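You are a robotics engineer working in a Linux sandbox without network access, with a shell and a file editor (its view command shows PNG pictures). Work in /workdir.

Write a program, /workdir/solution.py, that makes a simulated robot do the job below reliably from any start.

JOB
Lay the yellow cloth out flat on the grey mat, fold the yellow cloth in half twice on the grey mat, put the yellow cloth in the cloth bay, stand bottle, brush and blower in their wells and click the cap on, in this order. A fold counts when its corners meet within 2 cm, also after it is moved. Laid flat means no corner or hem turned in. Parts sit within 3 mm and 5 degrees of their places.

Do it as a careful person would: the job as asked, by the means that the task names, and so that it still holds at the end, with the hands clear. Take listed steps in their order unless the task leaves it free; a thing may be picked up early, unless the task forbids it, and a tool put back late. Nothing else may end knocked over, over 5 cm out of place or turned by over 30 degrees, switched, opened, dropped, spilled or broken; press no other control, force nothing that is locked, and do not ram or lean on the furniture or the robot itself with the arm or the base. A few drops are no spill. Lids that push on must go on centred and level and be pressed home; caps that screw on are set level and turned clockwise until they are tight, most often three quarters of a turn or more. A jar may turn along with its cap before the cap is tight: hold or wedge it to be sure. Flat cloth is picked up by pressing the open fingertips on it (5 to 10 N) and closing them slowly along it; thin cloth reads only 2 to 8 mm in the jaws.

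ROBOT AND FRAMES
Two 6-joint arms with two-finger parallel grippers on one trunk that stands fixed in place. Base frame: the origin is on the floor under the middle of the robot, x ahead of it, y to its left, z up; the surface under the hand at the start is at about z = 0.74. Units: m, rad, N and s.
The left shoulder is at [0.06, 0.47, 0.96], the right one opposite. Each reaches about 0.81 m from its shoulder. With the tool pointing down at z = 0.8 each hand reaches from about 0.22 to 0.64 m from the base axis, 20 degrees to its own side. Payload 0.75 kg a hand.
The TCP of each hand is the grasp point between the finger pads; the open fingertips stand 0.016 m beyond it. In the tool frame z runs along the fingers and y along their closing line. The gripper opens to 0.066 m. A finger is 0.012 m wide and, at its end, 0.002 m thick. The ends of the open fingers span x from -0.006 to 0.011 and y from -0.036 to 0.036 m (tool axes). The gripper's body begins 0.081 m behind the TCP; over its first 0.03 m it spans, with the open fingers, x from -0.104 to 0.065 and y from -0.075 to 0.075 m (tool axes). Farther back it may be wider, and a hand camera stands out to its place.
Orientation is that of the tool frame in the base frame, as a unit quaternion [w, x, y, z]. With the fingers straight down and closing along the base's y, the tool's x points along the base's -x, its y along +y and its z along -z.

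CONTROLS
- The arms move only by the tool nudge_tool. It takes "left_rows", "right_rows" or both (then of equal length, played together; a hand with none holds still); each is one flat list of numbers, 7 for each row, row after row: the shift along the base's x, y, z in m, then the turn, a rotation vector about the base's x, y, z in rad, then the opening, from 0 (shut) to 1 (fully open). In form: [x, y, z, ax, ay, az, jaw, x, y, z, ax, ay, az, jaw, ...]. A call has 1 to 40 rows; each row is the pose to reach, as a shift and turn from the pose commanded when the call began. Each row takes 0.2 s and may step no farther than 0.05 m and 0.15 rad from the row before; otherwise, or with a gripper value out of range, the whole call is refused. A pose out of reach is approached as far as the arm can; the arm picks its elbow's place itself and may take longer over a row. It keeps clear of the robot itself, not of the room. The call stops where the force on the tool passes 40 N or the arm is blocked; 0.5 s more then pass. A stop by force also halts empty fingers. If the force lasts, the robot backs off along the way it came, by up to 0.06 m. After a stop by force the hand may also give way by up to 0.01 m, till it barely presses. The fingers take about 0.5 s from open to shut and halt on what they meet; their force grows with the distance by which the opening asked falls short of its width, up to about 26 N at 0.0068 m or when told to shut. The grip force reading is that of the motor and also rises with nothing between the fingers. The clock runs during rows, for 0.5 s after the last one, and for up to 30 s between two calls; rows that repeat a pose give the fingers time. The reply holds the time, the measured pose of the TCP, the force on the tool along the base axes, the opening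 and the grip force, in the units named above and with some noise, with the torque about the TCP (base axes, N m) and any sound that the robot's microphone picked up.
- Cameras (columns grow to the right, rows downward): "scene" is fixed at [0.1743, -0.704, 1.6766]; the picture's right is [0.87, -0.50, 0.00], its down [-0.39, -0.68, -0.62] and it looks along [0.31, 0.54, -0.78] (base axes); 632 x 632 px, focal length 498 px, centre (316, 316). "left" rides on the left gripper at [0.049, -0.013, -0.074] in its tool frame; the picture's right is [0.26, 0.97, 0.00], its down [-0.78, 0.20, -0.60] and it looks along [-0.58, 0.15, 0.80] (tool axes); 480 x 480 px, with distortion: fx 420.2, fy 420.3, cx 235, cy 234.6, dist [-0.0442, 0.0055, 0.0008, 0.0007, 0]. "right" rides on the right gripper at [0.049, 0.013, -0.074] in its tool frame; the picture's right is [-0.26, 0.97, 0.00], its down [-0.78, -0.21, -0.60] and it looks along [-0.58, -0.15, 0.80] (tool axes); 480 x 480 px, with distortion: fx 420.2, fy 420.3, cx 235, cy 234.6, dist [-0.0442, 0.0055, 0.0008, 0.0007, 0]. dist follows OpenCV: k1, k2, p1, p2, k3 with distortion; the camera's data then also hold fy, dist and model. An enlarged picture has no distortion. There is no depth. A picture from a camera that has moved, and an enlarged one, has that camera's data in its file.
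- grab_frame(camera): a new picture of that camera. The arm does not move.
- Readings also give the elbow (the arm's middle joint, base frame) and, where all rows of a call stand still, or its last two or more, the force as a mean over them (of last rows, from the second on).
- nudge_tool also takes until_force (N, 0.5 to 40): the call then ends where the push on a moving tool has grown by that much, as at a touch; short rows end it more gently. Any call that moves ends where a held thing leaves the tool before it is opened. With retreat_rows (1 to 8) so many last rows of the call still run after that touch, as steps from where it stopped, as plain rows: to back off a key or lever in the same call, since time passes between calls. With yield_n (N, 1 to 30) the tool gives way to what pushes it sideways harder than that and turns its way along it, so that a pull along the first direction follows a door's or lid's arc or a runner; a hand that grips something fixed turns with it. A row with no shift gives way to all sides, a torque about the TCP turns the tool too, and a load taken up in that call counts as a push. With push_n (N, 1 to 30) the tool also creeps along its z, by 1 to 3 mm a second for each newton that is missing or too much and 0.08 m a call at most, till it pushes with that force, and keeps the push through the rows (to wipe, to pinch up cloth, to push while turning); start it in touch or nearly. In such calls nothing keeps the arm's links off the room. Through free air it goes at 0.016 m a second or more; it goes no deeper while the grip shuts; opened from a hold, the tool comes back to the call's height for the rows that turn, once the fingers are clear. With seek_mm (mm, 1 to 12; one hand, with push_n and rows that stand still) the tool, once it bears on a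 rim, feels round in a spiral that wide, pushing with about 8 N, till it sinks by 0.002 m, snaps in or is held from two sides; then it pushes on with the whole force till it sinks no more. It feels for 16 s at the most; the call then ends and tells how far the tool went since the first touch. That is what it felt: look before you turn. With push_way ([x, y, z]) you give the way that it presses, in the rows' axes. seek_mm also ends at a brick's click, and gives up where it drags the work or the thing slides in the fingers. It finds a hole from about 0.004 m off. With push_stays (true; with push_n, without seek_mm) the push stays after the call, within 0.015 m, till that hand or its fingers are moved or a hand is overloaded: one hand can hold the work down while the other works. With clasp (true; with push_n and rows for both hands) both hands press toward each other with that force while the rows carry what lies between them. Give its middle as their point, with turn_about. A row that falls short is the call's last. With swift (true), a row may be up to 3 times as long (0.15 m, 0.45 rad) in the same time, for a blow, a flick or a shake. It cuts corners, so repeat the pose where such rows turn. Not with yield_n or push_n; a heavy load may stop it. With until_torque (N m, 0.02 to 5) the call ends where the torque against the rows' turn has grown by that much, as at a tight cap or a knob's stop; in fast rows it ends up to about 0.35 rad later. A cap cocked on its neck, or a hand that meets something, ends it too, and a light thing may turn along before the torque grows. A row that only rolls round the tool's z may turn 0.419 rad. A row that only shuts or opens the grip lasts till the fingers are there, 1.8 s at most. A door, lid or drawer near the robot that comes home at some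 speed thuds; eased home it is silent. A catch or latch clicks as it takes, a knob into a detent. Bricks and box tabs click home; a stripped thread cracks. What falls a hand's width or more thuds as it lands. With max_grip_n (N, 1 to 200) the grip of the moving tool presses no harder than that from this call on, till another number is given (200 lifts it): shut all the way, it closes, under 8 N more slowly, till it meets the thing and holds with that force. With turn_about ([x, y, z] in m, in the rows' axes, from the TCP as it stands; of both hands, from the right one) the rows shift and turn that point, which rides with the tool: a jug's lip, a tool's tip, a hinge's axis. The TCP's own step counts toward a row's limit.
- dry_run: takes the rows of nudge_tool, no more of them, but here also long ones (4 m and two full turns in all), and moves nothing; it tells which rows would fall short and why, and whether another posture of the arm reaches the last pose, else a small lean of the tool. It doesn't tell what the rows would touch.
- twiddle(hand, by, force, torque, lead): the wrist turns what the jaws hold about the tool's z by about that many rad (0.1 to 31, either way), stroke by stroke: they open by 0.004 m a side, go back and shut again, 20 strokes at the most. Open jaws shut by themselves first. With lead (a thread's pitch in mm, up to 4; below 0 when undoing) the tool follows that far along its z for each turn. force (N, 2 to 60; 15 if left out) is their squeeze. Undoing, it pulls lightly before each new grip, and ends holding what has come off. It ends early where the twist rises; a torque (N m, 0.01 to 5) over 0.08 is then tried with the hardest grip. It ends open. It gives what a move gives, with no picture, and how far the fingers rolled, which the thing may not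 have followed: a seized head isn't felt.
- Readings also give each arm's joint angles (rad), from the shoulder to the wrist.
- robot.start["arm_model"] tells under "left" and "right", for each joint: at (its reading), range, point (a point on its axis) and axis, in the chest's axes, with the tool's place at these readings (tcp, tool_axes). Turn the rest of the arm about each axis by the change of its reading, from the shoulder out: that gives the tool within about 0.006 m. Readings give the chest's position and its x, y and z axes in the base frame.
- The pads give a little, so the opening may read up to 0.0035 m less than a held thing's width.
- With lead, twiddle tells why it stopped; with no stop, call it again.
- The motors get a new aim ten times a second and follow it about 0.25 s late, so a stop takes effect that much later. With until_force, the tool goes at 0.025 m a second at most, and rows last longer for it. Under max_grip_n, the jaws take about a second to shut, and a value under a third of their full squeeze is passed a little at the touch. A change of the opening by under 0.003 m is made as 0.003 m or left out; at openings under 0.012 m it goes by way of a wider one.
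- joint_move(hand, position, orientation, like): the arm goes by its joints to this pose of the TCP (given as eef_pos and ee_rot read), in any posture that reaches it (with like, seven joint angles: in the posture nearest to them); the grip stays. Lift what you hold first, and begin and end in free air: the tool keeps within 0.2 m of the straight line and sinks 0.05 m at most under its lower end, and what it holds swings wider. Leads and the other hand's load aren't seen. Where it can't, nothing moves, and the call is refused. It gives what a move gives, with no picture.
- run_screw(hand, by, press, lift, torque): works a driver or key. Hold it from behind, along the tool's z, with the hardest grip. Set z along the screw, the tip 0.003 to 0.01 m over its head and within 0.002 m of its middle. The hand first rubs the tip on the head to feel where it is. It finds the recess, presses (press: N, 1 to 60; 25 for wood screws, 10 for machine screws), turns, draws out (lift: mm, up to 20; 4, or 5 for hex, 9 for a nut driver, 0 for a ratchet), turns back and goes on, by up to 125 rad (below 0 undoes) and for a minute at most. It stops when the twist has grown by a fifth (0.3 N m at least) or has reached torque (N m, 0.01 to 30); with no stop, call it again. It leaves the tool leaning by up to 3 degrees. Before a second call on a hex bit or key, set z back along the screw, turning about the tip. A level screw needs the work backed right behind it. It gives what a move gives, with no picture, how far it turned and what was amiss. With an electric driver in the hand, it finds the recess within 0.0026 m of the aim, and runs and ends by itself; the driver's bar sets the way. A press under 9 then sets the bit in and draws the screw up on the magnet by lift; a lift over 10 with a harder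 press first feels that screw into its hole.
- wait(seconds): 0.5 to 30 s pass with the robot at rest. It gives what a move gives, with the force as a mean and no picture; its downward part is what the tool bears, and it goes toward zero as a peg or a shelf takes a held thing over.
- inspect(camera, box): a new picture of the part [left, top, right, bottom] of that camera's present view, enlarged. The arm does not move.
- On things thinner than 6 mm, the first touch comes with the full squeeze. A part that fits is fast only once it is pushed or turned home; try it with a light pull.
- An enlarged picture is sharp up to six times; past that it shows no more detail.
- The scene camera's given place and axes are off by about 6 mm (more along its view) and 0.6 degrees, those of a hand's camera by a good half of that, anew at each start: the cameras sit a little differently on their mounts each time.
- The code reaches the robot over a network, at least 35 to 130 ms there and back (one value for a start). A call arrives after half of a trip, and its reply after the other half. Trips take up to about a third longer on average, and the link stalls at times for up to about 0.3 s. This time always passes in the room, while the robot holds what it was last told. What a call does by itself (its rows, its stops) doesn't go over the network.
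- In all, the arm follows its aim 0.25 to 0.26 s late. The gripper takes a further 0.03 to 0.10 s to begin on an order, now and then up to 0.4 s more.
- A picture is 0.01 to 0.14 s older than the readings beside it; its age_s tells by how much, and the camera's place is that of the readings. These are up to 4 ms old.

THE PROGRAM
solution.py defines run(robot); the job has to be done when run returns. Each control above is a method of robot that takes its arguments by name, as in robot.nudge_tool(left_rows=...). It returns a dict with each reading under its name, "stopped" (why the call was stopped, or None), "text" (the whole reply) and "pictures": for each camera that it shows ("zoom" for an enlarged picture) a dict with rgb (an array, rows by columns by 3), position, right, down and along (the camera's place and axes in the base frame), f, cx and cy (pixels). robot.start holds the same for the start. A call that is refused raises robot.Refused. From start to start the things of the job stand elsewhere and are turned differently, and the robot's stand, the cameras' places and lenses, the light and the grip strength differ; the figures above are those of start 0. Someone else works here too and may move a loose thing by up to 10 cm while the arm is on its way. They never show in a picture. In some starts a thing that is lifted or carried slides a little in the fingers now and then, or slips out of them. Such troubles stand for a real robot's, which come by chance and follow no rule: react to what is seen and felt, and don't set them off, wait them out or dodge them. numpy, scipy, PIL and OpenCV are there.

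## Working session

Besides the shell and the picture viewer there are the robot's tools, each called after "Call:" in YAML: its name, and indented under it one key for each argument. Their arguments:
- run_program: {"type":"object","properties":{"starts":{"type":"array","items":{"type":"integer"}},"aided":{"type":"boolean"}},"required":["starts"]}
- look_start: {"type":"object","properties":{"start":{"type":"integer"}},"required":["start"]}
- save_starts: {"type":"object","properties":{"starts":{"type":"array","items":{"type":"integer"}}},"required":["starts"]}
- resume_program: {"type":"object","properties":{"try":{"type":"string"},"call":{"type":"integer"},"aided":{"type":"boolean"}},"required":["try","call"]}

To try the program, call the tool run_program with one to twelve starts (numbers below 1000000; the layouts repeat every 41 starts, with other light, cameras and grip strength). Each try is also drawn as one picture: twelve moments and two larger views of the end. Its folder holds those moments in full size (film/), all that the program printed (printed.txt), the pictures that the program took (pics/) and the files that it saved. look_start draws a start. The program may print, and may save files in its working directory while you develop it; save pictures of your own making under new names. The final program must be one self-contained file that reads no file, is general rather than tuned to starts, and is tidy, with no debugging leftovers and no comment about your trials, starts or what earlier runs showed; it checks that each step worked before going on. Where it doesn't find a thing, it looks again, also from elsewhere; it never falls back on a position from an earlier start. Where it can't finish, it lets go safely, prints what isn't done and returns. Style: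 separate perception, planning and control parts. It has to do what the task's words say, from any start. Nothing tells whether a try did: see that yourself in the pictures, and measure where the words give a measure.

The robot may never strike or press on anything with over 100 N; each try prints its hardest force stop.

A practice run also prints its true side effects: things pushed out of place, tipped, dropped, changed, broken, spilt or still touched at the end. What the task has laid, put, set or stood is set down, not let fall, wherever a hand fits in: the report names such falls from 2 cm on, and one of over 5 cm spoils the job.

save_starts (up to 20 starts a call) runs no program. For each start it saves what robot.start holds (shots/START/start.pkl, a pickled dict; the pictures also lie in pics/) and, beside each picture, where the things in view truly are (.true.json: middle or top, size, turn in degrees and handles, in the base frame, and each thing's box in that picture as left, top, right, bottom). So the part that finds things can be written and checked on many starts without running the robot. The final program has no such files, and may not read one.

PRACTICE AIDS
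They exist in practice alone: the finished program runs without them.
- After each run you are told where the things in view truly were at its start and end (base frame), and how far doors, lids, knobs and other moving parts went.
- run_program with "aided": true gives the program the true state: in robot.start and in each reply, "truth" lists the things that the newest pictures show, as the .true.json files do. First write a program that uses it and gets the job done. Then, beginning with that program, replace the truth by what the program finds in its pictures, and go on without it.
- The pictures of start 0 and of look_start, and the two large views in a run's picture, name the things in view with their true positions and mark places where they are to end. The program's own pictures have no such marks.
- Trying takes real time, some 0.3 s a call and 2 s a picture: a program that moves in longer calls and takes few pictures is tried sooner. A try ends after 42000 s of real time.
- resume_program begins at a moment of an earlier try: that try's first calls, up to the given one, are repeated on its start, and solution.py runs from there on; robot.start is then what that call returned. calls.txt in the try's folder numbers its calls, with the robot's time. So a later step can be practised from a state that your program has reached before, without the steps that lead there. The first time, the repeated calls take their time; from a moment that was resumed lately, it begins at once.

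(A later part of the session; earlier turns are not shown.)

```bash
cd /workdir/dev; for s in 333 362 329 358; do echo == $s; grep -n -v "^spread\|^  " ../runs/081_start$s/log.txt | head -40 | cut -c1-260; done
```

```text
== 333
1:[20 31] doubt [(0.9), (0.6)] 16 15 leaflet [214, -65, 0] 6
2:[22 40] examined bottle [-184, 196] err [0.7, -0.4, -0.2] tilt 90 seen 90.2
3:[29 50] gripped case ([0, 0], [0, 0]) [37.3, 0.5, 27.2] err [1.3, -0.2, -1.0] tilt 90 seen 90.1
4:[30 52] picked bottle pitch 0.95 opening 0.0302 13.2 held [37, 0, 27]
5:[32 58] in hand case ([0, 0], [0, 0]) [36.9, -0.7, 27.0] err [0.2, -0.1, 0.4] tilt 0 seen 0.3
6:[34 60] in hand case ([0, 0], [0, 0]) [36.9, -0.7, 27.1] err [-0.1, -0.2, -0.0] tilt 0 seen 0.0
7:[39 67] let go bottle [-144, 45, 748]
8:[43 80] examined cap [-58, 149] err [0.2, -0.6, -0.3] tilt 90 seen 89.9
9:[50 94] gripped case ([0, 0], [0, 0]) [14.6, -0.0, 17.7] err [0.8, 0.3, -0.7] tilt 90 seen 90.0
10:[51 96] picked cap pitch 0.8 opening 0.0226 12.6 held [15, 0, 18]
11:[53 102] in hand case ([0, 0], [0, 0]) [15.2, 0.2, 17.9] err [-0.7, -0.4, 0.7] tilt 3 seen 0.4
12:[55 104] in hand case ([0, 0], [0, 0]) [15.8, -0.1, 18.1] err [-0.8, -0.9, 0.7] tilt 3 seen 0.7
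13:[60 110] let go cap [-110, -174, 741]
14:[60 110] cleared
15:[63 117] outline area 0.23 ([[455, 252, 748], [489, 177, 741], [630, 125, 741], [571, 313, 741]], 0.23) [((0.95), 1, 22), ((0.7), 2, 24), ((0.51), 2, 91), ((0.73), 3, 5), ((1.0), 0, 8)]
16:[65 122] pinch {'l': ([472, 248, 740], (-0.19), (0.0), (0.4376516188127794))}
17:[71 130] STOP stopped in row 3 (left hand): the held thing left the tool; the commanded pose is now the measured one
18:[72 132] pinched {'l': (0, 24, [473, 244, 741], 0.0016)} ([[453, 246, 754], [489, 177, 741], [630, 125, 741], [571, 313, 741]], 0.22)
19:[73 135] carried {'l': (0, 23, [418, -31, 763], 0.0016)} ([[407, -45, 777], [446, 144, 741], [643, 137, 741], [406, 254, 741]], 0.4)
20:[75 139] released ([[422, -43, 744], [445, 146, 741], [643, 136, 742], [406, 254, 741]], 0.41)
21:[79 145] outline area 0.41 ([[422, -43, 744], [445, 146, 741], [643, 136, 742], [406, 254, 741]], 0.41) [((1.0), 0, 6), ((0.8), 2, 17), ((1.0), 3, 3)]
22:[81 149] pinch {'r': ([434, -27, 740], (1.02), (0.1), (0.42424242424242425))}
23:[86 161] pinched {'r': (0, 22, [435, -25, 741], 0.0055)} ([[422, -42, 744], [445, 146, 741], [643, 136, 742], [406, 254, 741]], 0.4)
24:[87 164] carried {'r': (0, 22, [411, -103, 800], 0.0018)} ([[412, -124, 795], [431, 77, 741], [644, 119, 741], [348, 146, 741]], 0.45)
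25:[91 168] outline area 0.52 ([[411, -124, 796], [431, 76, 741], [644, 119, 741], [347, 145, 741]], 0.45) [((1.0), 2, 3), ((0.78), 3, 4)]
26:[93 171] pinch {'l': ([364, 134, 740], (-0.56), (0.0), (0.6969696969696969))}
27:[99 185] pinched {'r': (0, 22, [412, -103, 803], 0.0018), 'l': (3, 25, [368, 128, 742], 0.0034)} ([[412, -125, 798], [431, 74, 741], [634, 138, 744], [352, 137, 759]], 0.43)
28:[100 187] carried {'r': (0, 22, [447, -140, 840], 0.0018), 'l': (3, 24, [443, 109, 833], 0.0029)} ([[433, -156, 846], [431, 36, 741], [642, 124, 741], [430, 120, 850]], 0.34)
29:[102 193] stretched 262 {'r': (0, 23, [445, -136, 840], 0.0018), 'l': (3, 24, [440, 125, 818], 0.0034)}
30:[103 197] carried {'r': (0, 23, [266, -202, 1060], 0.0018), 'l': (3, 24, [266, 51, 1075], 0.0029)} ([[251, -218, 1064], [248, -199, 800], [276, 88, 794], [252, 62, 1091]], 0.11)
31:[104 198] hang {'r': (0, 22, [265, -202, 1059], 0.0018), 'l': (3, 24, [265, 51, 1075], 0.0029)} ([[251, -218, 1064], [239, -185, 800], [266, 86, 794], [251, 62, 1091]], 0.12)
32:[106 203] carried {'r': (0, 22, [600, -201, 757], 0.0018), 'l': (3, 25, [606, 49, 760], 0.0029)} ([[586, -217, 760], [364, -233, 741], [349, 76, 741], [586, 62, 763]], 0.81)
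33:[108 206] released ([[630, -233, 768], [365, -233, 741], [349, 76, 741], [596, 72, 754]], 0.87)
34:[108 206] ACT spread_once turned
35:[111 209] outline area 0.92 open 0.87 sides [265, 307, 247, 309] skew -4.5 z [1, 28, 14, 1] at [485, -79]
36:[111 209]    square support 0.72 skew -3.0 corners [6, 21, 24, 5] faults {16: 21, 32: 24, 20: 33}
37:[111 209]    true corners [(1, 4), (28, 49), (14, 67), (1, 3)]
38:[114 213] pinch {'l': ([364, 63, 740], (-0.73), (0.0), (0.6969696969696969)), 'r': ([381, -221, 740], (0.73), (0.0), (0.6969696969696969))}
39:[120 226] pinched {'l': (2, 26, [366, 56, 742], 0.0031), 'r': (1, 22, [382, -214, 741], 0.0031)} ([[621, -228, 775], [373, -227, 756], [356, 70, 761], [583, 71, 757]], 0.79)
40:[121 232] carried {'l': (2, 21, [631, 36, 1056], 0.0031), 'r': (1, 22, [633, -236, 1061], 0.0029)} ([[667, -236, 776], [618, -251, 1067], [614, 47, 1051], [660, 71, 805]], 0.11)
== 362
1:[19 32] doubt [(0.8), (0.6)] 15 14 leaflet [265, 30, 0] 5
2:[19 32] cleared
3:[22 41] outline area 0.22 ([[342, 370, 753], [357, 310, 741], [445, 194, 741], [437, 397, 756]], 0.21) [((1.0), 2, 3), ((0.58), 2, 63), ((0.84), 3, 84), ((0.38), 3, 3), ((1.0), 0, 8)]
4:[24 45] pinch {'l': ([362, 357, 740], (-0.63), (0.0), (0.6814179589975287))}
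5:[30 54] STOP stopped in row 2 (left hand): the held thing left the tool; the commanded pose is now the measured one
6:[31 56] pinched {'l': (0, 34, [360, 353, 741], 0.0015)} ([[339, 366, 764], [357, 313, 741], [445, 194, 741], [437, 397, 756]], 0.2)
7:[32 60] carried {'l': (0, 32, [368, -31, 758], 0.0019)} ([[354, -48, 781], [326, 98, 741], [461, 171, 742], [303, 229, 742]], 0.38)
8:[34 64] released ([[368, -56, 752], [326, 98, 741], [461, 171, 741], [303, 229, 742]], 0.39)
9:[38 70] outline area 0.41 ([[368, -56, 752], [326, 98, 741], [461, 171, 741], [303, 229, 742]], 0.39) [((1.0), 0, 7), ((0.93), 3, 2)]
10:[40 74] pinch {'r': ([377, -36, 740], (1.25), (0.0), (0.4867958006975731))}
11:[45 82] pinched {'r': (0, 26, [379, -37, 740], 0.0019)} ([[368, -55, 756], [326, 98, 741], [461, 171, 741], [303, 229, 742]], 0.39)
12:[46 85] carried {'r': (0, 26, [361, -100, 799], 0.0019)} ([[362, -123, 811], [315, 13, 741], [444, 104, 742], [276, 140, 742]], 0.4)
13:[50 90] outline area 0.46 ([[362, -124, 811], [315, 12, 741], [444, 102, 742], [275, 139, 742]], 0.4) [((0.68), 3, 4)]
14:[52 92] pinch {'l': ([292, 128, 740], (-0.56), (0.0), (0.6969696969696969))}
15:[57 104] pinched {'r': (0, 25, [362, -101, 802], 0.0019), 'l': (3, 22, [295, 125, 742], 0.0034)} ([[362, -123, 814], [315, 10, 741], [438, 100, 743], [279, 130, 756]], 0.36)
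16:[58 107] carried {'r': (0, 25, [400, -141, 841], 0.0019), 'l': (3, 22, [397, 104, 834], 0.003)} ([[391, -151, 862], [339, -107, 741], [447, 60, 742], [382, 113, 847]], 0.27)
17:[61 115] stretched 281 {'r': (0, 24, [400, -140, 841], 0.0019), 'l': (3, 22, [396, 140, 820], 0.003)}
18:[62 119] carried {'r': (0, 25, [264, -173, 1058], 0.0019), 'l': (3, 22, [267, 94, 1073], 0.003)} ([[261, -175, 1083], [288, -204, 928], [271, 41, 807], [252, 103, 1086]], 0.2)
19:[63 120] hang {'r': (0, 25, [264, -174, 1058], 0.0019), 'l': (3, 21, [266, 95, 1073], 0.003)} ([[260, -175, 1083], [293, -203, 929], [270, 41, 807], [252, 103, 1086]], 0.2)
20:[65 125] carried {'r': (0, 26, [601, -175, 759], 0.0019), 'l': (3, 22, [604, 93, 761], 0.003)} ([[593, -179, 783], [524, -223, 741], [374, 27, 741], [586, 104, 765]], 0.59)
21:[67 128] released ([[693, -130, 762], [525, -228, 741], [374, 27, 741], [579, 111, 747]], 0.65)
22:[67 128] ACT spread_once turned
23:[70 132] outline area 0.68 ([[693, -130, 762], [525, -228, 741], [374, 27, 741], [579, 111, 747]], 0.65) [((1.0), 2, 3), ((0.49), 0, 74), ((1.0), 0, 16)]
24:[70 132]    square support 0.36 skew -1.5 corners [46, 81, 47, 5] faults {0: 46, 16: 81, 32: 47, 23: 89, 36: 9}
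25:[70 132]    true corners [(1, 54), (22, 93), (7, 93), (1, 3)]
26:[74 138] pinch {'l': ([392, 21, 740], (-0.27), (0.0), (0.6969696969696969)), 'r': ([534, -214, 740], (1.69), (0.0), (0.6969696969696969))}
27:[80 152] pinched {'l': (2, 20, [395, 18, 742], 0.0038), 'r': (1, 16, [535, -208, 742], 0.0034)} ([[694, -156, 744], [534, -224, 741], [380, 28, 751], [573, 112, 749]], 0.58)
28:[81 157] carried {'l': (2, 20, [594, 62, 1056], 0.003), 'r': (1, 21, [594, -200, 1053], 0.0027)} ([[603, -207, 780], [586, -212, 1038], [583, 75, 1047], [648, 83, 818]], 0.11)
29:[82 159] hang {'l': (2, 20, [594, 62, 1056], 0.003), 'r': (1, 21, [594, -200, 1053], 0.003)} ([[592, -207, 780], [586, -212, 1038], [584, 76, 1046], [621, 91, 817]], 0.1)
30:[84 164] carried {'l': (2, 19, [260, 66, 748], 0.003), 'r': (1, 17, [259, -201, 746], 0.003)} ([[524, -248, 741], [248, -212, 741], [248, 80, 754], [545, 67, 744]], 0.88)
31:[86 167] released ([[524, -247, 741], [236, -211, 741], [236, 82, 745], [545, 67, 744]], 0.95)
32:[86 167] ACT spread_once 
33:[92 172] outline area 0.95 open 0.95 sides [290, 315, 309, 293] skew -2.8 z [1, 1, 4, 5] at [385, -77]
34:[92 172]    square support 0.72 skew -0.5 corners [20, 5, 2, 12] faults {0: 20, 48: 12}
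35:[92 172]    true corners [(1, 26), (1, 4), (4, 5), (5, 9)]
36:[92 172] stroke {'l': ([527, 46], [602, 69], (0.56)), 'r': ([506, -223], [598, -204], (0.16))}
37:[100 187] ACT draw [83, 11]
38:[106 194] outline area 0.99 open 0.98 sides [310, 316, 310, 303] skew -0.5 z [1, 1, 7, 5] at [460, -63]
39:[106 194]    square support 0.90 skew 0.2 corners [9, 5, 1, 5] faults {0: 9}
40:[106 194]    true corners [(1, 10), (1, 5), (7, 5), (5, 2)]
== 329
1:[19 31] doubt [(0.9), (0.6)] 15 14 leaflet [230, -15, 0] -8
2:[21 40] examined bottle [-97, 208] err [1.0, -0.0, -0.6] tilt 90 seen 90.4
3:[28 50] gripped case ([0, 0], [0, 0]) [36.3, -0.1, 28.4] err [0.3, -0.3, -2.0] tilt 90 seen 90.6
4:[29 52] picked bottle pitch 0.95 opening 0.0298 13.1 held [36, 0, 28]
5:[31 57] in hand case ([0, 0], [0, 0]) [37.0, -0.3, 29.2] err [1.5, 1.2, 1.3] tilt 1 seen 0.4
6:[33 59] in hand case ([0, 0], [0, 0]) [36.9, -0.0, 29.6] err [1.4, 2.3, 1.7] tilt 0 seen 0.3
7:[38 66] let go bottle [-35, -176, 740]
8:[38 66] cleared
9:[41 72] outline area 0.26 ([[436, 293, 750], [502, 208, 741], [625, 209, 741], [520, 378, 741]], 0.21) [((1.0), 0, 9), ((0.48), 1, 23), ((0.46), 2, 27), ((1.0), 2, 6), ((0.38), 3, 145), ((0.66), 3, 4)]
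10:[43 76] pinch {'l': ([455, 292, 740], (-0.09), (0.0), (0.42424242424242425))}
11:[48 88] pinched {'l': (0, 23, [458, 291, 741], 0.0051)} ([[438, 293, 754], [502, 208, 741], [625, 209, 741], [520, 378, 741]], 0.2)
12:[49 92] carried {'l': (0, 23, [414, -30, 747], 0.0013)} ([[403, -41, 764], [510, 116, 742], [628, 234, 742], [376, 177, 743]], 0.38)
13:[51 97] released ([[407, -39, 760], [510, 116, 742], [628, 234, 742], [376, 177, 743]], 0.39)
14:[55 103] outline area 0.40 ([[407, -39, 760], [510, 116, 742], [628, 234, 742], [376, 177, 743]], 0.39) [((0.41), 3, 3), ((1.0), 0, 14), ((1.0), 2, 3)]
15:[57 107] pinch {'r': ([417, -19, 740], (1.11), (0.0), (0.44557622978673594))}
16:[63 118] pinched {'r': (0, 17, [422, -18, 743], 0.0022)} ([[412, -32, 741], [510, 116, 742], [628, 234, 742], [375, 178, 743]], 0.39)
17:[64 121] carried {'r': (0, 19, [412, -100, 801], 0.0022)} ([[410, -116, 790], [479, 48, 741], [617, 186, 742], [315, 158, 742]], 0.49)
18:[68 126] outline area 0.55 ([[410, -117, 791], [478, 47, 741], [616, 185, 742], [315, 156, 742]], 0.49) [((1.0), 2, 2), ((1.0), 3, 2)]
19:[70 129] pinch {'l': ([333, 149, 740], (-0.41), (0.0), (0.6969696969696969))}
20:[75 142] pinched {'r': (0, 19, [412, -101, 805], 0.0022), 'l': (3, 22, [335, 147, 743], 0.0026)} ([[410, -117, 794], [478, 45, 741], [600, 195, 743], [322, 152, 759]], 0.48)
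21:[76 144] carried {'r': (0, 18, [449, -153, 838], 0.0022), 'l': (3, 21, [449, 116, 836], 0.0026)} ([[436, -165, 836], [486, -4, 742], [610, 150, 742], [440, 126, 852]], 0.33)
22:[78 150] stretched 281 {'r': (0, 18, [447, -149, 838], 0.0022), 'l': (3, 22, [443, 132, 820], 0.0026)}
23:[79 154] carried {'r': (0, 18, [266, -211, 1059], 0.0022), 'l': (3, 22, [268, 62, 1074], 0.0026)} ([[252, -222, 1057], [276, -211, 786], [264, 88, 783], [259, 73, 1090]], 0.11)
24:[80 156] hang {'r': (0, 17, [266, -212, 1058], 0.0022), 'l': (3, 22, [268, 62, 1074], 0.0026)} ([[252, -222, 1056], [276, -210, 786], [273, 88, 784], [258, 73, 1090]], 0.11)
25:[82 160] carried {'r': (0, 17, [606, -203, 771], 0.0022), 'l': (3, 22, [605, 60, 760], 0.0026)} ([[593, -214, 766], [355, -226, 741], [335, 80, 741], [589, 73, 766]], 0.85)
26:[84 164] released ([[605, -219, 770], [355, -226, 741], [335, 80, 741], [597, 70, 772]], 0.88)
27:[84 164] ACT spread_once turned
28:[87 168] outline area 0.90 open 0.88 sides [251, 289, 262, 307] skew -2.9 z [1, 30, 32, 1] at [474, -74]
29:[87 168]    square support 0.69 skew -3.0 corners [12, 21, 17, 6] faults {0: 12, 16: 21, 32: 17, 23: 31}
30:[87 168]    true corners [(1, 10), (30, 59), (32, 51), (1, 4)]
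31:[90 171] pinch {'l': ([349, 66, 740], (-0.74), (0.0), (0.6969696969696969)), 'r': ([372, -214, 740], (0.66), (0.0), (0.6969696969696969))}
32:[96 185] pinched {'l': (2, 24, [351, 58, 742], 0.0029), 'r': (1, 22, [374, -210, 743], 0.0029)} ([[598, -219, 772], [359, -221, 754], [338, 66, 760], [584, 69, 772]], 0.8)
33:[97 192] carried {'l': (2, 24, [635, 38, 1054], 0.0029), 'r': (1, 23, [635, -231, 1057], 0.0026)} ([[672, -229, 771], [618, -246, 1056], [615, 51, 1050], [626, 68, 794]], 0.13)
34:[98 193] hang {'l': (2, 24, [635, 38, 1054], 0.0029), 'r': (1, 22, [636, -231, 1057], 0.0026)} ([[646, -227, 769], [618, -245, 1056], [615, 51, 1050], [616, 72, 796]], 0.11)
35:[100 198] carried {'l': (2, 21, [301, 38, 747], 0.0029), 'r': (1, 23, [304, -236, 748], 0.0026)} ([[588, -264, 744], [285, -247, 754], [285, 47, 757], [578, 51, 742]], 0.89)
36:[102 207] released ([[589, -263, 745], [278, -253, 741], [278, 51, 747], [579, 51, 742]], 0.95)
37:[102 207] ACT spread_once 
38:[108 212] outline area 0.96 open 0.95 sides [311, 314, 301, 304] skew -1.8 z [1, 5, 2, 7] at [431, -104]
39:[108 212]    square support 0.78 skew -2.5 corners [9, 4, 7, 15] faults {0: 9, 48: 15, 56: 9}
40:[108 212]    true corners [(1, 4), (5, 5), (2, 10), (7, 9)]
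== 358
1:[19 32] doubt [(1.0), (0.6)] 15 14 leaflet [255, -125, 0] 7
2:[21 40] examined bottle [-77, 207] err [0.4, -0.2, -0.8] tilt 90 seen 90.3
3:[28 50] gripped case ([0, 0], [0, 0]) [37.3, -1.6, 26.4] err [1.4, 0.3, -0.8] tilt 90 seen 90.0
4:[29 52] picked bottle pitch 0.95 opening 0.03 14.9 held [37, -2, 26]
5:[31 58] in hand case ([0, 0], [0, 0]) [37.7, -1.3, 27.4] err [-0.4, -0.3, -0.2] tilt 1 seen 0.5
6:[33 60] in hand case ([0, 0], [0, 0]) [37.8, -1.2, 27.8] err [-0.1, -0.1, -0.1] tilt 0 seen 0.2
7:[38 66] let go bottle [-110, -175, 740]
8:[42 76] examined cap [-140, 160] err [-0.0, 0.7, -0.2] tilt 89 seen 90.0
9:[49 90] gripped case ([0, 0], [0, 0]) [15.3, -1.5, 15.3] err [0.5, 0.7, -0.2] tilt 90 seen 89.9
10:[50 92] picked cap pitch 0.95 opening 0.0228 11.7 held [15, -2, 15]
11:[52 98] in hand case ([0, 0], [0, 0]) [16.0, -1.1, 16.2] err [0.2, -0.2, 0.8] tilt 1 seen 1.1
12:[54 100] in hand case ([0, 0], [0, 0]) [16.1, -1.3, 16.4] err [-0.6, -0.1, 0.5] tilt 1 seen 0.1
13:[59 107] let go cap [-159, -225, 740]
14:[59 107] cleared
15:[62 113] outline area 0.24 ([[436, 208, 749], [449, 115, 741], [610, 42, 741], [542, 247, 753]], 0.24) [((0.95), 1, 3), ((0.67), 2, 29), ((0.62), 3, 73), ((0.82), 3, 17), ((1.0), 0, 10), ((0.75), 1, 27)]
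16:[64 117] pinch {'l': ([453, 204, 740], (-0.23), (0.0), (0.42424242424242425))}
17:[69 124] pinched {'l': (0, 22, [456, 205, 740], 0.0013)} ([[440, 211, 754], [449, 115, 741], [610, 42, 741], [543, 247, 754]], 0.24)
18:[71 126] pinch {'l': ([463, 202, 740], (-0.23), (0.0), (0.5442424242424242))}
19:[76 134] pinched {'l': (0, 23, [469, 198, 742], 0.002)} ([[447, 201, 747], [449, 111, 741], [610, 40, 741], [560, 247, 758]], 0.24)
20:[77 137] carried {'l': (0, 22, [405, -26, 744], 0.002)} ([[393, -43, 752], [433, 26, 741], [633, 82, 741], [423, 143, 754]], 0.26)
21:[79 140] released ([[394, -38, 747], [433, 26, 741], [633, 82, 741], [423, 143, 753]], 0.26)
22:[81 144] outline area 0.27 ([[394, -38, 747], [433, 26, 741], [633, 82, 741], [423, 143, 753]], 0.26) [((1.0), 0, 10), ((1.0), 2, 35), ((0.95), 3, 6)]
23:[83 149] pinch {'r': ([412, -23, 740], (0.65), (0.1), (0.4491033421731502))}
24:[89 156] STOP stopped in row 3 (right hand): the held thing left the tool; the commanded pose is now the measured one
25:[90 158] pinched {'r': (0, 23, [415, -23, 741], 0.002)} ([[399, -40, 744], [433, 25, 741], [633, 82, 741], [423, 143, 754]], 0.25)
26:[91 161] carried {'r': (0, 26, [417, -95, 822], 0.002)} ([[420, -120, 820], [422, -67, 741], [582, 89, 741], [374, 26, 759]], 0.26)
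27:[93 164] outline area 0.34 ([[420, -120, 820], [422, -68, 741], [582, 89, 741], [374, 26, 759]], 0.27) [((0.75), 3, 9), ((0.53), 2, 36)]
28:[93 164] carry raised Failed('the right hand cannot hold the cloth there')
29:[93 164] spread_once raised Failed('the right hand cannot hold the cloth there')
30:[93 164] FAILED spread the right hand cannot hold the cloth there ['lay', 'carry', 'plan_carry', 'clear_hold']
31:[95 168] carried {'r': (0, 25, [407, -98, 755], 0.002)} ([[411, -122, 753], [422, -69, 741], [581, 89, 741], [375, 22, 755]], 0.27)
32:[97 172] released ([[408, -122, 741], [423, -71, 741], [581, 89, 741], [375, 22, 755]], 0.27)
33:[100 175] outline area 0.28 ([[408, -122, 741], [423, -71, 741], [581, 89, 741], [375, 23, 755]], 0.27) [((0.22), 3, 9), ((1.0), 0, 3), ((0.58), 2, 36), ((0.53), 2, 19)]
34:[101 179] pinch {'r': ([418, 36, 742], (-0.03), (0.6), 0.6)}
35:[106 186] pinched {'r': (3, 51, [422, 38, 745], 0.0036)} ([[405, -123, 741], [423, -71, 741], [581, 89, 741], [375, 39, 766]], 0.26)
36:[107 193] carried {'r': (3, 52, [411, 158, 1123], 0.0036)} ([[428, 58, 943], [391, 245, 793], [451, 160, 896], [410, 106, 1119]], 0.13)
37:[108 195] hang {'r': (3, 52, [412, 158, 1122], 0.0036)} ([[412, 58, 942], [397, 236, 789], [453, 159, 895], [411, 106, 1117]], 0.12)
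38:[110 199] carried {'r': (3, 51, [411, -200, 812], 0.0036)} ([[362, -203, 742], [468, 65, 764], [450, -56, 743], [423, -241, 840]], 0.32)
39:[112 202] outline area 0.35 ([[362, -203, 742], [468, 65, 764], [450, -56, 743], [423, -242, 839]], 0.32) [((0.3), 0, 2), ((1.0), 1, 11)]
40:[114 206] pinch {'l': ([453, 44, 740], (-2.15), (0.1), (0.6305121288276427))}
```

```bash
cd /workdir/dev; cat jobs.py; cat story.py | head -50
```

```text
class TimeUp(BaseException): pass
def setup():
    global w
    robot.rig=rig; watch_parts(d)
    w=d.work=ClothWork(rig); watch_cloth(d)
    w.lax=True; w.v={}
    def after(q,r,a): d.p('   true corners',[tuple(r3(np.array(corner_truth(q,p)))) for p in (0,16,32,48)])
    d.wrap(Square,'faults',after)
    def ears(w,r,q):
        d.events.append(dict(kind='ears',n=d.n,rim=q.rim,lack=q.lack,C=d.cloth()[0],angles=w.angles))
        d.p('   ears',r,[' '.join('%s%s'%(c[0],'-' if a is None else round(np.degrees(a))) for p,c,a in w.angles if p==k) for k in (0,16,32,48)])
    d.wrap(ClothWork,'blunt_corners',ears)
    def spread0(w,*a): d.stage='spread'; d.t_spread=d.clock
    d.wrap(ClothWork,'spread',lambda w,o,*a:d.P('FLAT after %d'%(d.clock-d.t_spread),d.cloth()[1],*true_shape(d.cloth()[0]),d.n),spread0)
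    def f1(w,o): d.stage='f1'; d.C0=d.cloth()[0]
    def f1b(w,r,o): K=d.cloth()[0]; o=np.argsort(K[:,0]); d.far,d.near=[p[np.argsort(d.C0[p,0])] for p in (o[2:],o[:2])]
    d.wrap(ClothWork,'fold_first',f1b,f1)
    def f2(w,o): d.stage='f2'; d.sh=sh=Sheet(o); d.K0=d.cloth()[0]; d.R=np.array([sh.ahead,sh.across,UP]).T
    d.wrap(ClothWork,'fold_second',None,f2)
    def show(what):
        K=d.cloth()[0]; m=K[d.far].mean(0)*[1,1,0]+[0,0,TABLE]; d.p(what,'far',r3((K[d.far]-m)@d.R),'near',r3((K[d.near]-m)@d.R),'near-tip',r3((K[d.near]-rig.tip('left'))@d.R),[rig.opening[h] for h in HANDS])
    plain=lib.far_corner
    def far(view,guess,*a):
        c=plain(view,guess,*a); K=d.cloth()[0]; d.p('meet: miss',None if c is None else r3(((c-guess)@d.R)[:2]),'true',r3(((K[d.far].mean(0)-guess)@d.R)[:2]),'near-far',r3((K[d.near].mean(0)-K[d.far].mean(0))@d.R),'z',r3(rig.tip('left')[2]-TABLE)); return c
    lib.far_corner=far
    def down(w,*a): rig.look('left'); show('down')
    d.wrap(ClothWork,'let_out',lambda w,r,*a:(rig.look('left'),show('out')),down)
    def clamped(w,r,strip):
        rig.look('right'); rig.look('left'); K=d.cloth()[0]; d.p('clamped: depth',r3(r.depth),'moved',r3((K-d.K0)[d.near]@d.R),'near-tip',r3((K[d.near]-rig.tip('left'))@d.R),rig.opening['left'])
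    d.wrap(ClothWork,'clamp_corner',clamped)
    def check(job,o,deep,allowed,what):
        if job.stage==3: return
        sh=Sheet(o); K=d.cloth()[0]; R=np.array([sh.ahead,sh.across,UP]).T; info=('sheet',r3(sh.sides),r3(sh.ragged),'excess',r3(sh.excess(deep,STRIP_WIDTH)),d.n)
        d.events.append(dict(kind='fold',stage=job.stage,n=d.n,points=o.points,known=o.known,C=K,far=d.far,near=d.near))
        if job.stage==1: d.P('F1 far/near',*[r3((K[p[1]]-K[p[0]])@R) for p in (d.far,d.near)],*info)
        else:
            d.P('F2 max',max(misses(K)),'near-far',r3((K[d.near].mean(0)-K[d.far].mean(0))@R),*info); d.zoom(o.centre,.13)
            for v in w.views: rig.magnify(v,sh.corners[2])
    d.wrap(Job,'check_fold',None,check)
    def st(w,o): d.stage='st'; d.K0=d.cloth()[0]
    d.wrap(ClothWork,'stow',None,st)
    d.wrap(ClothWork,'clamp_square',lambda w,r,sq:(rig.look('right'),d.p('clamped square',rig.opening['right'],'moved',r3((d.cloth()[0]-d.K0)[np.r_[d.far,d.near]]))))
    def layers(what):
        d.zoom(at_height(rig.tip('right')+.09*LEFTWARD,.76),.17)
        inv=rig.room.case.inv(); K=inv(d.cloth()[0])[np.r_[d.far,d.near]]; K=K[[0,1,3,2]] if False else K; T=inv(rig.tip('right')); r=unit(at_height(K[0]-T,0)); R=np.array([r,np.cross(UP,r),UP]).T
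        d.p('LAYERS',what,'tip',r3(T-TABLE*UP),'diag %.2f'%bearing(r),r3(norm((K[0]-T)[:2])),'z',r3(K[0,2]-TABLE),r3((K[1:]-K[0])@R),max(misses(K)))
    d.wrap(ClothWork,'stow',lambda w,r,o:layers('released'))
    def bay(w,o,hands=HANDS,distance=.46,z=0):
        if z>BAY_FLOOR:
            K=d.cloth()[0]; P=rig.room.case.inv()(o.points[o.known])[:,:2]; d.P('BAY max',max(misses(K)),r3(rig.room.case.inv()(K).mean(0)),'outline',r3(P.min(0)),r3(P.max(0)),'excess',r3(Sheet(o).excess(.155,.153)),d.n)
    d.wrap(ClothWork,'outline',bay)
    d.wrap(ClothWork,'put_down',None,lambda w:d.p('FAILED',d.stage,sys.exc_info()[1],sys.exc_info()[2] and [x.name for x in traceback.extract_tb(sys.exc_info()[2])[1:] if 'devrun' not in x.filename][-4:]))
    def seat(pw,n): d.stage='parts'
    d.wrap(PartWork,'seat',None,seat)
def corner_truth(q,place):
    C=d.cloth()[0]; c=C[norm(C-q.rim[place]).argmin()]; return c[2]-TABLE,norm((c-q.rim[place])[:2])
def begin(limit):
    global pw,job
    def watch(rig,*a,**k):
        if d.clock>limit: raise TimeUp
    d.wrap(Rig,'send',None,watch)
    dev_start(d,rig,False); setup(); job=Job(robot); job.rig=rig
    job.parts=pw=PartWork(rig,d.views); job.cloth=w
def full():
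    try:
        try:
            os.environ.get('MOCK') or pw.clear_the_way(); d.p('cleared')
            job.pack_cloth()
            rig.sight({'right':rig.room.case([.13,0,.78])},.3); d.zoom(rig.room.case([0,0,.75]),.14)
            for n in PROFILES: pw.seat(n)
            d.P('DONE',job.doubts)
        except Failed as e: d.P('STOPPED',e)
        job.stand_clear()
    except TimeUp: d.P('TIME UP',d.stage)
def resume(run):
    """from the twice folded cloth of an earlier try"""
    global o,sq,case,R
    dev_resume(d,rig,run); setup(); D=load_dev(run); e=[e for e in D['events'] if e['kind']=='fold' and e['stage']==2][0]
    d.far,d.near=e['far'],e['near']; o=Outline.__new__(Outline); o.points,o.known,o.centre=e['points'],e['known'],e['points'].mean(0); sq=Sheet(o)
    rig.room.pushed_case=case=rig.room.case; d.stage='stow'; d.K0=d.cloth()[0]
def resume_spread(run):
    dev_resume(d,rig,run); setup(); d.stage='spread'; w.middle=at_height(d.cloth()[0].mean(0),TABLE)
def see():
    global o,q
    o=w.outline(); q=Square(o); f=q.faults(.008); c=w.blunt_corners(q)
    d.P('lack',r3(q.lack[::16]),'z,T',[tuple(r3(np.array(corner_truth(q,p)))) for p in (0,16,32,48)],'curls',c,d.cloth()[1],'skew %.1f'%np.degrees(q.skew)); return f
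def stack(what,zoom=None,cams=()):
    if zoom is not None: d.zoom(zoom,.17)
    for c in cams: rig.look(c)
    K=rig.room.case.inv()(d.cloth()[0])[np.r_[d.far,d.near]]-[0,0,TABLE]; d.P(what,max(misses(K)),r3(K),'tip',r3(rig.room.case.inv()(rig.tip('right'))-[0,0,TABLE]),rig.opening['right'],d.cloth()[1])
def result():
    o=w.outline(['right'],.3,BAY_FLOOR+.004); stack('END',case([0,0,TABLE]))
def watch_seek(off=0.):
    plain=lib.seat_of; d.off=np.zeros(3)
    def shifted(room,name): s=plain(room,name); o=d.off; d.off=np.zeros(3); return Part(name,s.pose.shifted(o))
    lib.seat_of=shifted
    def sink0(w,n,p): d.off=off*heading(rng.uniform(0,6.3))*rng.uniform(.7,1.3); d.p('SINK',n,r3(d.off)); d.sunk=n
    d.wrap(PartWork,'sink',None,sink0)
    def rel(): return (np.round(((rig.tool('right')@pw.held).p-plain(rig.room,d.sunk).pose.p)*1e4)/10).tolist()
    def g0(rig,*a,**k):
        if 'seek_mm' in k: d.t0s=d.clock; d.at=rel()
    def g1(rig,r,*a,**k):
        if 'seek_mm' in k: d.P('SEEK',d.sunk,d.at,'->',rel(),'%.0fs'%(d.clock-d.t0s)); d.p([l for l in rig.reply['text'].split('\n') if not l.startswith(('left_','right_','clock','chest'))])
    d.wrap(Rig,'grip',g1,g0)
def parts_only():
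    try:
        try:
            for n in PROFILES: pw.seat(n)
            d.P('DONE')
        except Failed as e: d.P('STOPPED',e)
        job.stand_clear()
    except TimeUp: d.P('TIME UP',d.stage)
def resume_flat(run=None):
    """from flat cloth; without a run to take the calibration from, survey first"""
    global o,job,pw
    if run: dev_resume(d,rig,run)
    else:
        robot.start['pictures']={c:robot.grab_frame(camera=c)['pictures'][c] for c in ('scene',)+HANDS}; dev_start(d,rig,True)
    setup(); d.stage='spread'; w.middle=at_height(d.cloth()[0].mean(0),TABLE); o=w.outline()
    job=Job(robot); job.rig=rig; job.cloth=w; job.parts=pw=PartWork.__new__(PartWork); pw.rig,pw.room,pw.calibration,pw.seated,pw.held=rig,rig.room,rig.calibration,[],None
def strip(what,zoom=True):
    K=d.cloth()[0]; out=[]
    for h in HANDS:
        T=rig.tip(h); k=np.argsort(np.abs(K[:,0]-T[0]))[:2]; k=k[np.argsort(d.C0[k,0])]; out+=[h[0],r3(T[2]-TABLE),r3(K[k[0]]-at_height(T,TABLE)),r3(K[k[1]]-K[k[0]])]
    d.P(what,*out,d.cloth()[1],r3(w.span()))
    if zoom: d.zoom(at_height((rig.tip('left')+rig.tip('right'))/2,TABLE)+.06*LEFTWARD,.2)
def f1_log():
    def laid(what):
        K=d.cloth()[0]; out=[]
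        for h in HANDS:
            T=rig.tip(h); k=np.argsort(np.abs(d.C0[:,1]-d.T0[h][1]))[:2]; k=k[np.argsort(d.C0[k,0])]
            out+=[h[0],'h',r3(T[2]-TABLE),r3(norm((K[k]-T)[:,:2])),'gap',r3(K[k[1]]-K[k[0]])]
        d.p('TRIAL',what,*out)
    def before(w,holds): d.T0={h:x.tip for h,x in holds.items()}
    d.wrap(ClothWork,'set_fold',lambda w,r,*a:laid('set'),before)
    d.wrap(ClothWork,'lay_strip',lambda w,r,*a:laid('strip'))
def force_retry(until):
    plain=Job.check_fold
    def check(job,o,deep,allowed,what):
        ok=plain(job,o,deep,allowed,what)
        if job.stage==3:
            d.P('CHECK',ok)
            if not job.cloth.shakes and d.clock<until: return False
        return ok
    Job.check_fold=check; Job.REFOLD_TIME=5000
import sys,re
for a in sys.argv[1:]:
    run=a.split(':')[0].replace('_','_start'); lo,hi=[float(x) for x in (a.split(':')+['0','9999'])[1:3]] if a.count(':')==2 else (0,9999)
    print('==',a); line=''
    for l in open(f'/workdir/runs/{run}/log.txt'):
        m=re.match(r'\[(\d+) (\d+)\] +(.*)',l)
        if not m or not lo<=float(m[2])<=hi: continue
        t,s=m[2],m[3]
        if s.startswith('pinched'): line+=' pinch '+' '.join('%s%s@%s/%.1f'%(h,c,dd,float(o)*1000) for h,c,dd,o in re.findall(r"'(\w)': \((\d), (\d+), \[.*?\], ([\d.]+)\)",s))
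        elif s.startswith('stretched'): line+=' str '+s.split()[1]
        elif s.startswith('outline'):
            m2=re.match(r'outline area ([\d.]+) open ([\d.]+) sides (\[.*?\]) skew (\S+) z (\[.*?\])',s)
            line+=f'\n {t}: A{m2[1]} sk{m2[4]} z{m2[5]}'.replace(', ',',') if m2 else f'\n {t}: A'+s.split()[2]
        elif s.startswith('square'): line+=' '+re.sub(r'square support ([\d.]+) skew (\S+) corners (\[.*?\]) faults (.*)',r'sup\1 q\2 \3 \4',s).replace(', ',',').replace(': ',':')
        elif s.startswith('true corners'): line+=' T'+str([int(b) for a_,b in re.findall(r'\((-?\d+), (\d+)\)',s)]).replace(' ','')
        elif s.startswith('ears'): line+=' E'+s[5:].replace("'",'').replace(', ',',')
        elif s.startswith(('F1','F2','BAY')): line+=' '+s.replace(', ',',')
        elif s.startswith('ACT'): line+=' => '+('lay'+s[15:].strip('{} ').join(' ' if s[15:].strip('{} ') else '') + s[15:].strip('{} ') if 'spread_once' in s else s[4:].split(' lean')[0])
        elif s.startswith(('spreading','STOP','FAILED')): line+=' !!'+s[:60]
    print(line[1:])
```

```bash
cd /workdir/dev; for s in 333 362 329 358 352 335 344 349; do echo == $s; grep "F2 max\|clamped square\|LAYERS\|BAY max\|\] out \|\] down " ../runs/081_start$s/log.txt | head -6 | cut -c1-230; done
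```

```text
== 333
[242 395] down far [[-2, 0, 3], [2, 0, 5]] near [[-10, -7, 30], [-25, 1, 31]] near-tip [[10, 13, 16], [-5, 21, 17]] [0.0026, 0.0021]
[249 405] out far [[-2, 0, 1], [2, 0, 3]] near [[-3, 3, 16], [-12, 9, 11]] near-tip [[51, -20, -49], [42, -15, -54]] [0.0161, 0.0164]
[254 420] F2 max 18 near-far [-7, 6, 12] sheet [175, 170, 155, 150] 10 excess 20 254
[273 441] clamped square 0.0034 moved [[-7, 5, 0], [-7, 5, 0], [-5, 0, -4], [2, -2, -5]]
[277 452] LAYERS released tip [-59, -79, 77] diag 0.89 211 z 18 [[-5, -14, -1], [-19, -26, 4], [-16, -25, 1]] 33
[283 458] BAY max 33 [80, 67, 759] outline [-78, -92] [84, 86] excess 27 283
== 362
[187 319] down far [[1, -5, 5], [-1, 5, 7]] near [[-4, -8, 31], [-6, 2, 31]] near-tip [[15, 11, 17], [12, 21, 17]] [0.0027, 0.0023]
[194 328] out far [[1, -5, 4], [-1, 5, 4]] near [[5, 4, 11], [2, 10, 5]] near-tip [[48, -23, -54], [45, -17, -60]] [0.016, 0.0167]
[199 343] F2 max 15 near-far [4, 7, 4] sheet [174, 182, 147, 145] 11 excess 29 199
[218 364] clamped square 0.0034 moved [[-2, 1, 0], [-3, 2, 0], [-4, 0, 1], [-1, 0, 0]]
[222 374] LAYERS released tip [-58, -80, 75] diag 0.98 198 z 18 [[-6, -9, -3], [-11, -27, 2], [-7, -30, -2]] 30
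[228 381] BAY max 30 [62, 71, 757] outline [-88, -91] [75, 86] excess 25 228
== 329
[212 360] down far [[2, -4, 5], [-2, 4, 7]] near [[-5, -10, 19], [-12, -2, 24]] near-tip [[15, 6, 6], [9, 14, 11]] [0.0026, 0.0019]
[219 370] out far [[2, -4, 4], [-2, 4, 6]] near [[-4, -1, 9], [-9, 6, 9]] near-tip [[43, -28, -55], [38, -21, -55]] [0.017, 0.0166]
[224 385] F2 max 15 near-far [-6, 3, 4] sheet [172, 183, 148, 149] 11 excess 30 224
[242 405] clamped square 0.0045 moved [[-7, 7, 0], [-7, 7, 0], [-11, 6, 0], [-7, 5, -1]]
[246 416] LAYERS released tip [-66, -73, 77] diag 0.79 196 z 19 [[-1, 2, 2], [-9, -9, 2], [-3, -14, 0]] 17
[252 423] BAY max 17 [74, 61, 760] outline [-80, -100] [84, 68] excess 16 252
== 358
[351 586] down far [[0, -2, 3], [0, 2, 5]] near [[-9, -6, 26], [-22, 1, 28]] near-tip [[14, 11, 10], [1, 18, 12]] [0.0033, 0.002]
[358 596] out far [[0, -2, 1], [0, 2, 2]] near [[-7, 5, 8], [-9, 11, 7]] near-tip [[35, -28, -55], [33, -22, -56]] [0.0165, 0.0158]
[363 610] F2 max 17 near-far [-8, 8, 6] sheet [159, 172, 157, 151] 10 excess 19 363
[382 631] clamped square 0.0046 moved [[-6, 1, 0], [-6, 1, 0], [-6, -1, 0], [-5, -1, 1]]
[386 642] LAYERS released tip [-64, -74, 76] diag 0.87 167 z 15 [[1, -3, 1], [-5, 4, 10], [-1, 2, 8]] 13
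[392 648] BAY max 12 [44, 55, 760] outline [-99, -107] [67, 56] excess 13 392
== 352
[196 314] down far [[0, 0, 1], [0, 0, 7]] near [[-6, -21, 29], [-12, -7, 30]] near-tip [[16, -3, 14], [10, 11, 15]] [0.0025, 0.0021]
[203 322] out far [[0, 0, 1], [0, 0, 5]] near [[-2, -9, 21], [0, 1, 8]] near-tip [[50, -31, -42], [52, -21, -55]] [0.0168, 0.017]
[208 337] F2 max 22 near-far [-1, -4, 11] sheet [157, 167, 163, 150] 9 excess 14 208
[226 356] clamped square 0.0035 moved [[-5, 5, 0], [-4, 5, 0], [-4, 6, -4], [-4, 4, 1]]
[230 366] LAYERS released tip [-60, -79, 75] diag 0.92 207 z 14 [[-7, -5, 5], [-16, -9, 14], [-9, -11, 11]] 23
[236 372] BAY max 23 [65, 76, 762] outline [-90, -84] [74, 86] excess 16 236
== 335
[237 385] down far [[1, -1, 7], [-1, 1, 8]] near [[-18, -27, 20], [-15, -2, 29]] near-tip [[5, -6, 6], [8, 19, 15]] [0.0025, 0.0019]
[244 394] out far [[1, -1, 2], [-1, 1, 3]] near [[-7, -10, 22], [-10, 9, 4]] near-tip [[39, -35, -43], [36, -16, -61]] [0.017, 0.0167]
[249 409] F2 max 26 near-far [-8, 0, 11] sheet [165, 173, 146, 153] 12 excess 20 249
[267 430] clamped square 0.0074 moved [[-6, 4, 0], [-7, 4, 0], [-15, 1, 6], [-6, 3, 0]]
[271 440] LAYERS released tip [-49, -73, 77] diag 1.00 192 z 14 [[-2, 0, 2], [-20, -1, 23], [-2, 1, 3]] 30
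[277 447] BAY max 30 [52, 83, 761] outline [-94, -90] [79, 87] excess 6 277
== 344
[350 612] down far [[6, -6, 4], [-6, 6, 1]] near [[-16, 0, 28], [-14, 5, 26]] near-tip [[10, 13, 14], [13, 18, 12]] [0.0026, 0.0023]
[357 621] out far [[6, -6, 1], [-6, 6, 1]] near [[-11, 8, 9], [-7, 9, 6]] near-tip [[40, -24, -56], [44, -23, -59]] [0.0161, 0.0164]
[362 635] F2 max 23 near-far [-9, 9, 7] sheet [155, 159, 154, 154] 10 excess 14 362
[380 655] clamped square 0.0062 moved [[-6, 3, 1], [-6, 1, 0], [-9, 2, -2], [-7, 1, 0]]
[384 666] LAYERS released tip [-52, -77, 79] diag 0.85 198 z 15 [[-4, 11, 0], [-9, 20, 6], [-6, 12, 7]] 23
[390 672] BAY max 23 [68, 74, 758] outline [-83, -92] [82, 77] excess 8 390
== 349
[202 331] down far [[0, -2, 7], [0, 2, 8]] near [[-16, -17, 34], [-10, -4, 30]] near-tip [[6, 0, 19], [12, 13, 15]] [0.0024, 0.0021]
[209 339] out far [[1, -2, 5], [-1, 2, 5]] near [[-2, 2, 20], [-3, 7, 12]] near-tip [[40, -29, -44], [39, -24, -52]] [0.0168, 0.0163]
[214 354] F2 max 16 near-far [-2, 5, 11] sheet [158, 176, 162, 152] 9 excess 23 214
[232 373] clamped square 0.0053 moved [[-5, 2, 0], [-5, 1, 0], [-9, 1, -3], [-3, -1, 0]]
[236 384] LAYERS released tip [-68, -75, 78] diag 0.72 201 z 16 [[-1, -1, 1], [-5, 0, 11], [1, -5, 7]] 12
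[242 390] BAY max 12 [83, 56, 761] outline [-81, -98] [91, 72] excess 6 242
```

```bash
cd /workdir/dev; python story.py 081_329:400:1100 081_342:400:1100 | cut -c1-260
```

```text
== 081_329:400:1100
 423: A0.26 BAY max 17 [74,61,760] outline [-80,-100] [84,68] excess 16 252 pinch r2@23/2.6
 457: A0.35 pinch r2@18/2.2 l0@18/2.6 str 351 => lay OPP => shake_out ([[290, 158, 741], [464, 1, 745], [287, -212, 746], [489, -26, 742]], 0.41) !!FAILED st it does not lie well in the bay ['advance_cloth', 
 505: A0.40 !!STOP stopped in row 2 (right hand): the held thing left the  pinch l3@8/3.8 r2@14/1.9 str 246 => lay turned
 548: A0.38 pinch l0@20/1.9
 579: A0.30 pinch r0@12/1.3 pinch r0@20/9.3
 618: A0.53 pinch r0@19/2.6 l2@23/2.6 str 368 => lay OPP
 668: A0.42 pinch l2@15/1.9 r1@11/2.2 !!STOP stopped in row 9 (right hand): the held thing left the  !!FAILED spread the cloth slipped out ['lay_anew', 'spread_onc
 712: A0.52 pinch l2@7/1.9 r3@16/7.4 str 295 => lay turned
 764: A0.86 sk-2.7 z[20,17,18,18] sup0.68 q-2.2 [45,1,6,47] {0:45,48:47,58:41} T[78,12,15,78] pinch l1@19/2.2 r0@10/2.2 => lay
 806: A0.94 sk-2.0 z[4,4,13,16] sup0.66 q4.0 [23,1,13,5] {0:23,32:13,36:14} T[17,5,24,4] => draw [14, -37]
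 827: A0.92 sk-4.0 z[4,7,13,18] sup0.62 q-3.3 [17,4,8,27] {0:17,48:27} T[16,11,15,21] => sweep right [337, -231] 0.0
 848: A0.96 sk-2.1 z[1,8,13,16] sup0.80 q-2.7 [6,6,5,21] {48:21} T[3,11,12,16] E[] [,l68 s124,r82,] => draw [-48, 6]
 871: A0.98 sk-1.1 z[2,7,13,11] sup0.90 q0.0 [8,5,4,6] {0:8} T[1,8,14,2] E[] [l93 r97,l74 s91,r84,l69 s81] => draw [45, 4]
 894: A0.99 sk-1.5 z[2,6,16,11] sup0.91 q-0.5 [5,1,1,9] {48:9} T[2,3,11,3] => sweep left [321, 35] 0.0
 917: A0.99 sk-1.5 z[2,6,16,4] sup0.93 q-0.8 [5,1,1,7] {} T[1,2,10,4] E[16] [,l109 r121 s131,r78,l76 s94] pinch l2@18/3.2 r3@18/2.6 => lay turned
 953: A0.85 sk6.2 z[1,11,4,1] sup0.54 q3.7 [7,35,46,25] {16:35,32:46,48:25,28:44,38:13} T[6,81,99,36] pinch l1@22/2.9 r0@16/3.2 => lay
 996: A0.93 sk6.1 z[1,20,7,1] sup0.73 q-3.0 [2,9,4,46] {16:9,48:46} T[3,16,5,52] => draw [49, -24]
 1018: A0.99 sk2.8 z[1,15,6,1] sup0.84 q-1.2 [1,6,1,22] {48:22} T[3,8,2,23] => sweep left [335, 49] 0.0
 1040: A1.00 sk3.0 z[1,15,5,1] sup0.88 q-1.7 [0,5,1,20] {48:20} T[2,9,1,26] => draw [-45, -8]
 1062: A0.99 sk4.1 z[1,15,6,1] sup0.88 q-1.7 [3,1,1,22] {48:22} T[8,13,2,28] => draw [51, 0]
 1085: A0.99 sk4.3 z[1,10,6,1] sup0.89 q0.0 [0,4,2,21] {48:21} T[4,5,2,28]
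== 081_342:400:1100
 434: A0.25 BAY max 9 [74,64,757] outline [-81,-91] [79,70] excess 5 290 pinch r0@26/3.6
 468: A0.46 pinch r2@31/2.7 l0@33/7.0 str 352 => lay OPP => shake_out ([[350, 210, 742], [464, 27, 744], [287, -224, 744], [506, -41, 741]], 0.59) !!FAILED st it does not lie well in the bay ['advance_cloth', 
 519: A0.59 !!STOP stopped in row 3 (right hand): the held thing left the  pinch l3@6/1.8 r2@15/2.0 str 283 => lay turned
 561: A0.67 pinch l0@26/3.1 r1@11/3.2 str 267 => lay
 611: A0.94 sk4.6 z[5,1,14,13] sup0.66 q-2.8 [2,24,1,25] {16:24,48:25} T[0,27,6,30] => draw [-38, -21]
 635: A0.98 sk4.6 z[2,1,8,12] sup0.84 q1.8 [4,9,2,14] {16:9,48:14} T[0,11,3,17] => sweep right [555, -242] 0.0
 656: A0.98 sk3.4 z[3,1,8,12] sup0.88 q1.2 [4,7,2,15] {48:15} T[0,3,3,17] E[] [l87 r89 s93,l138 s106,r41 s39,l122] => draw [46, 7]
 677: A0.99 sk3.7 z[2,1,7,12] sup0.90 q2.0 [4,4,1,13] {48:13} T[2,2,2,18] => sweep left [330, 27] 0.0
 698: A0.99 sk2.8 z[2,1,7,10] sup0.90 q2.0 [5,3,1,13] {48:13} T[2,2,2,10] E[48] [l92 r93 s93,,r56 s58,l151] pinch l3@17/3.1 r2@26/2.5 => lay turned
 734: A0.85 sk-2.4 z[8,18,30,3] sup0.71 q-0.5 [7,47,37,4] {16:47,32:37,20:49} T[2,97,89,2] pinch l0@18/3.4 r1@21/2.2 => lay
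 772: A0.95 sk-0.8 z[6,1,1,2] sup0.75 q-1.2 [9,5,4,19] {0:9,48:19,54:15} T[4,3,8,13] => draw [38, 0]
 792: A0.99 sk-0.6 z[6,2,1,5] sup0.91 q-0.0 [4,1,7,8] {} T[1,2,8,6] E[32] [l105 r81 s74,l117 r112 s103,r133 s130,l47] => draw [-26, -4]
 813: A1.01 sk-1.2 z[6,2,1,5] sup0.90 q-0.2 [3,1,4,4] {} T[2,2,6,4] E[32] [l104 r92 s92,l117 s99,r128 s135,l71] pinch l0@18/3.2 r1@21/2.7 => lay turned
 847: A0.92 sk-2.0 z[4,18,17,11] sup0.73 q1.2 [5,18,40,11] {16:18,32:40,48:11} T[3,52,94,12] pinch l3@21/2.9 r2@20/3.1 => lay
 890: A0.94 sk-0.8 z[8,3,1,10] sup0.67 q-2.7 [3,7,17,30] {32:17,48:30} T[3,9,31,29] => draw [36, -15]
 910: A0.98 sk1.5 z[7,5,7,10] sup0.87 q0.2 [4,0,1,14] {48:14} T[5,3,3,13] => sweep left [335, 46] 0.0
 931: A1.00 sk1.3 z[7,5,6,12] sup0.93 q-0.2 [3,1,1,11] {48:11} T[5,5,1,9] => draw [-31, -9]
 952: A1.00 sk1.2 z[6,5,6,15] sup0.92 q0.3 [4,1,2,10] {48:10} T[4,3,2,8] => draw [41, 1]
 972: A1.01 sk1.5 z[5,5,5,14] sup0.89 q0.2 [3,1,1,10] {48:10} T[5,5,2,10] => draw [-31, -1]
 993: A1.00 sk1.1 z[6,5,5,15] sup0.91 q0.3 [5,1,1,10] {48:10} T[4,2,2,8] pinch l0@6/3.1 r1@3/0.7 pinch l0@6/3.1 r1@21/1.8 => lay turned
 1054: A0.86 sk-1.6 z[17,2,1,11] sup0.66 q-0.8 [48,4,4,42] {0:48,48:42} T[75,4,7,64] pinch l3@11/7.9 r2@19/4.1 => lay
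 1092: A0.95 sk-3.0 z[2,7,20,7] sup0.73 q1.0 [8,2,11,8] {32:11,28:13} T[6,2,30,2]
```

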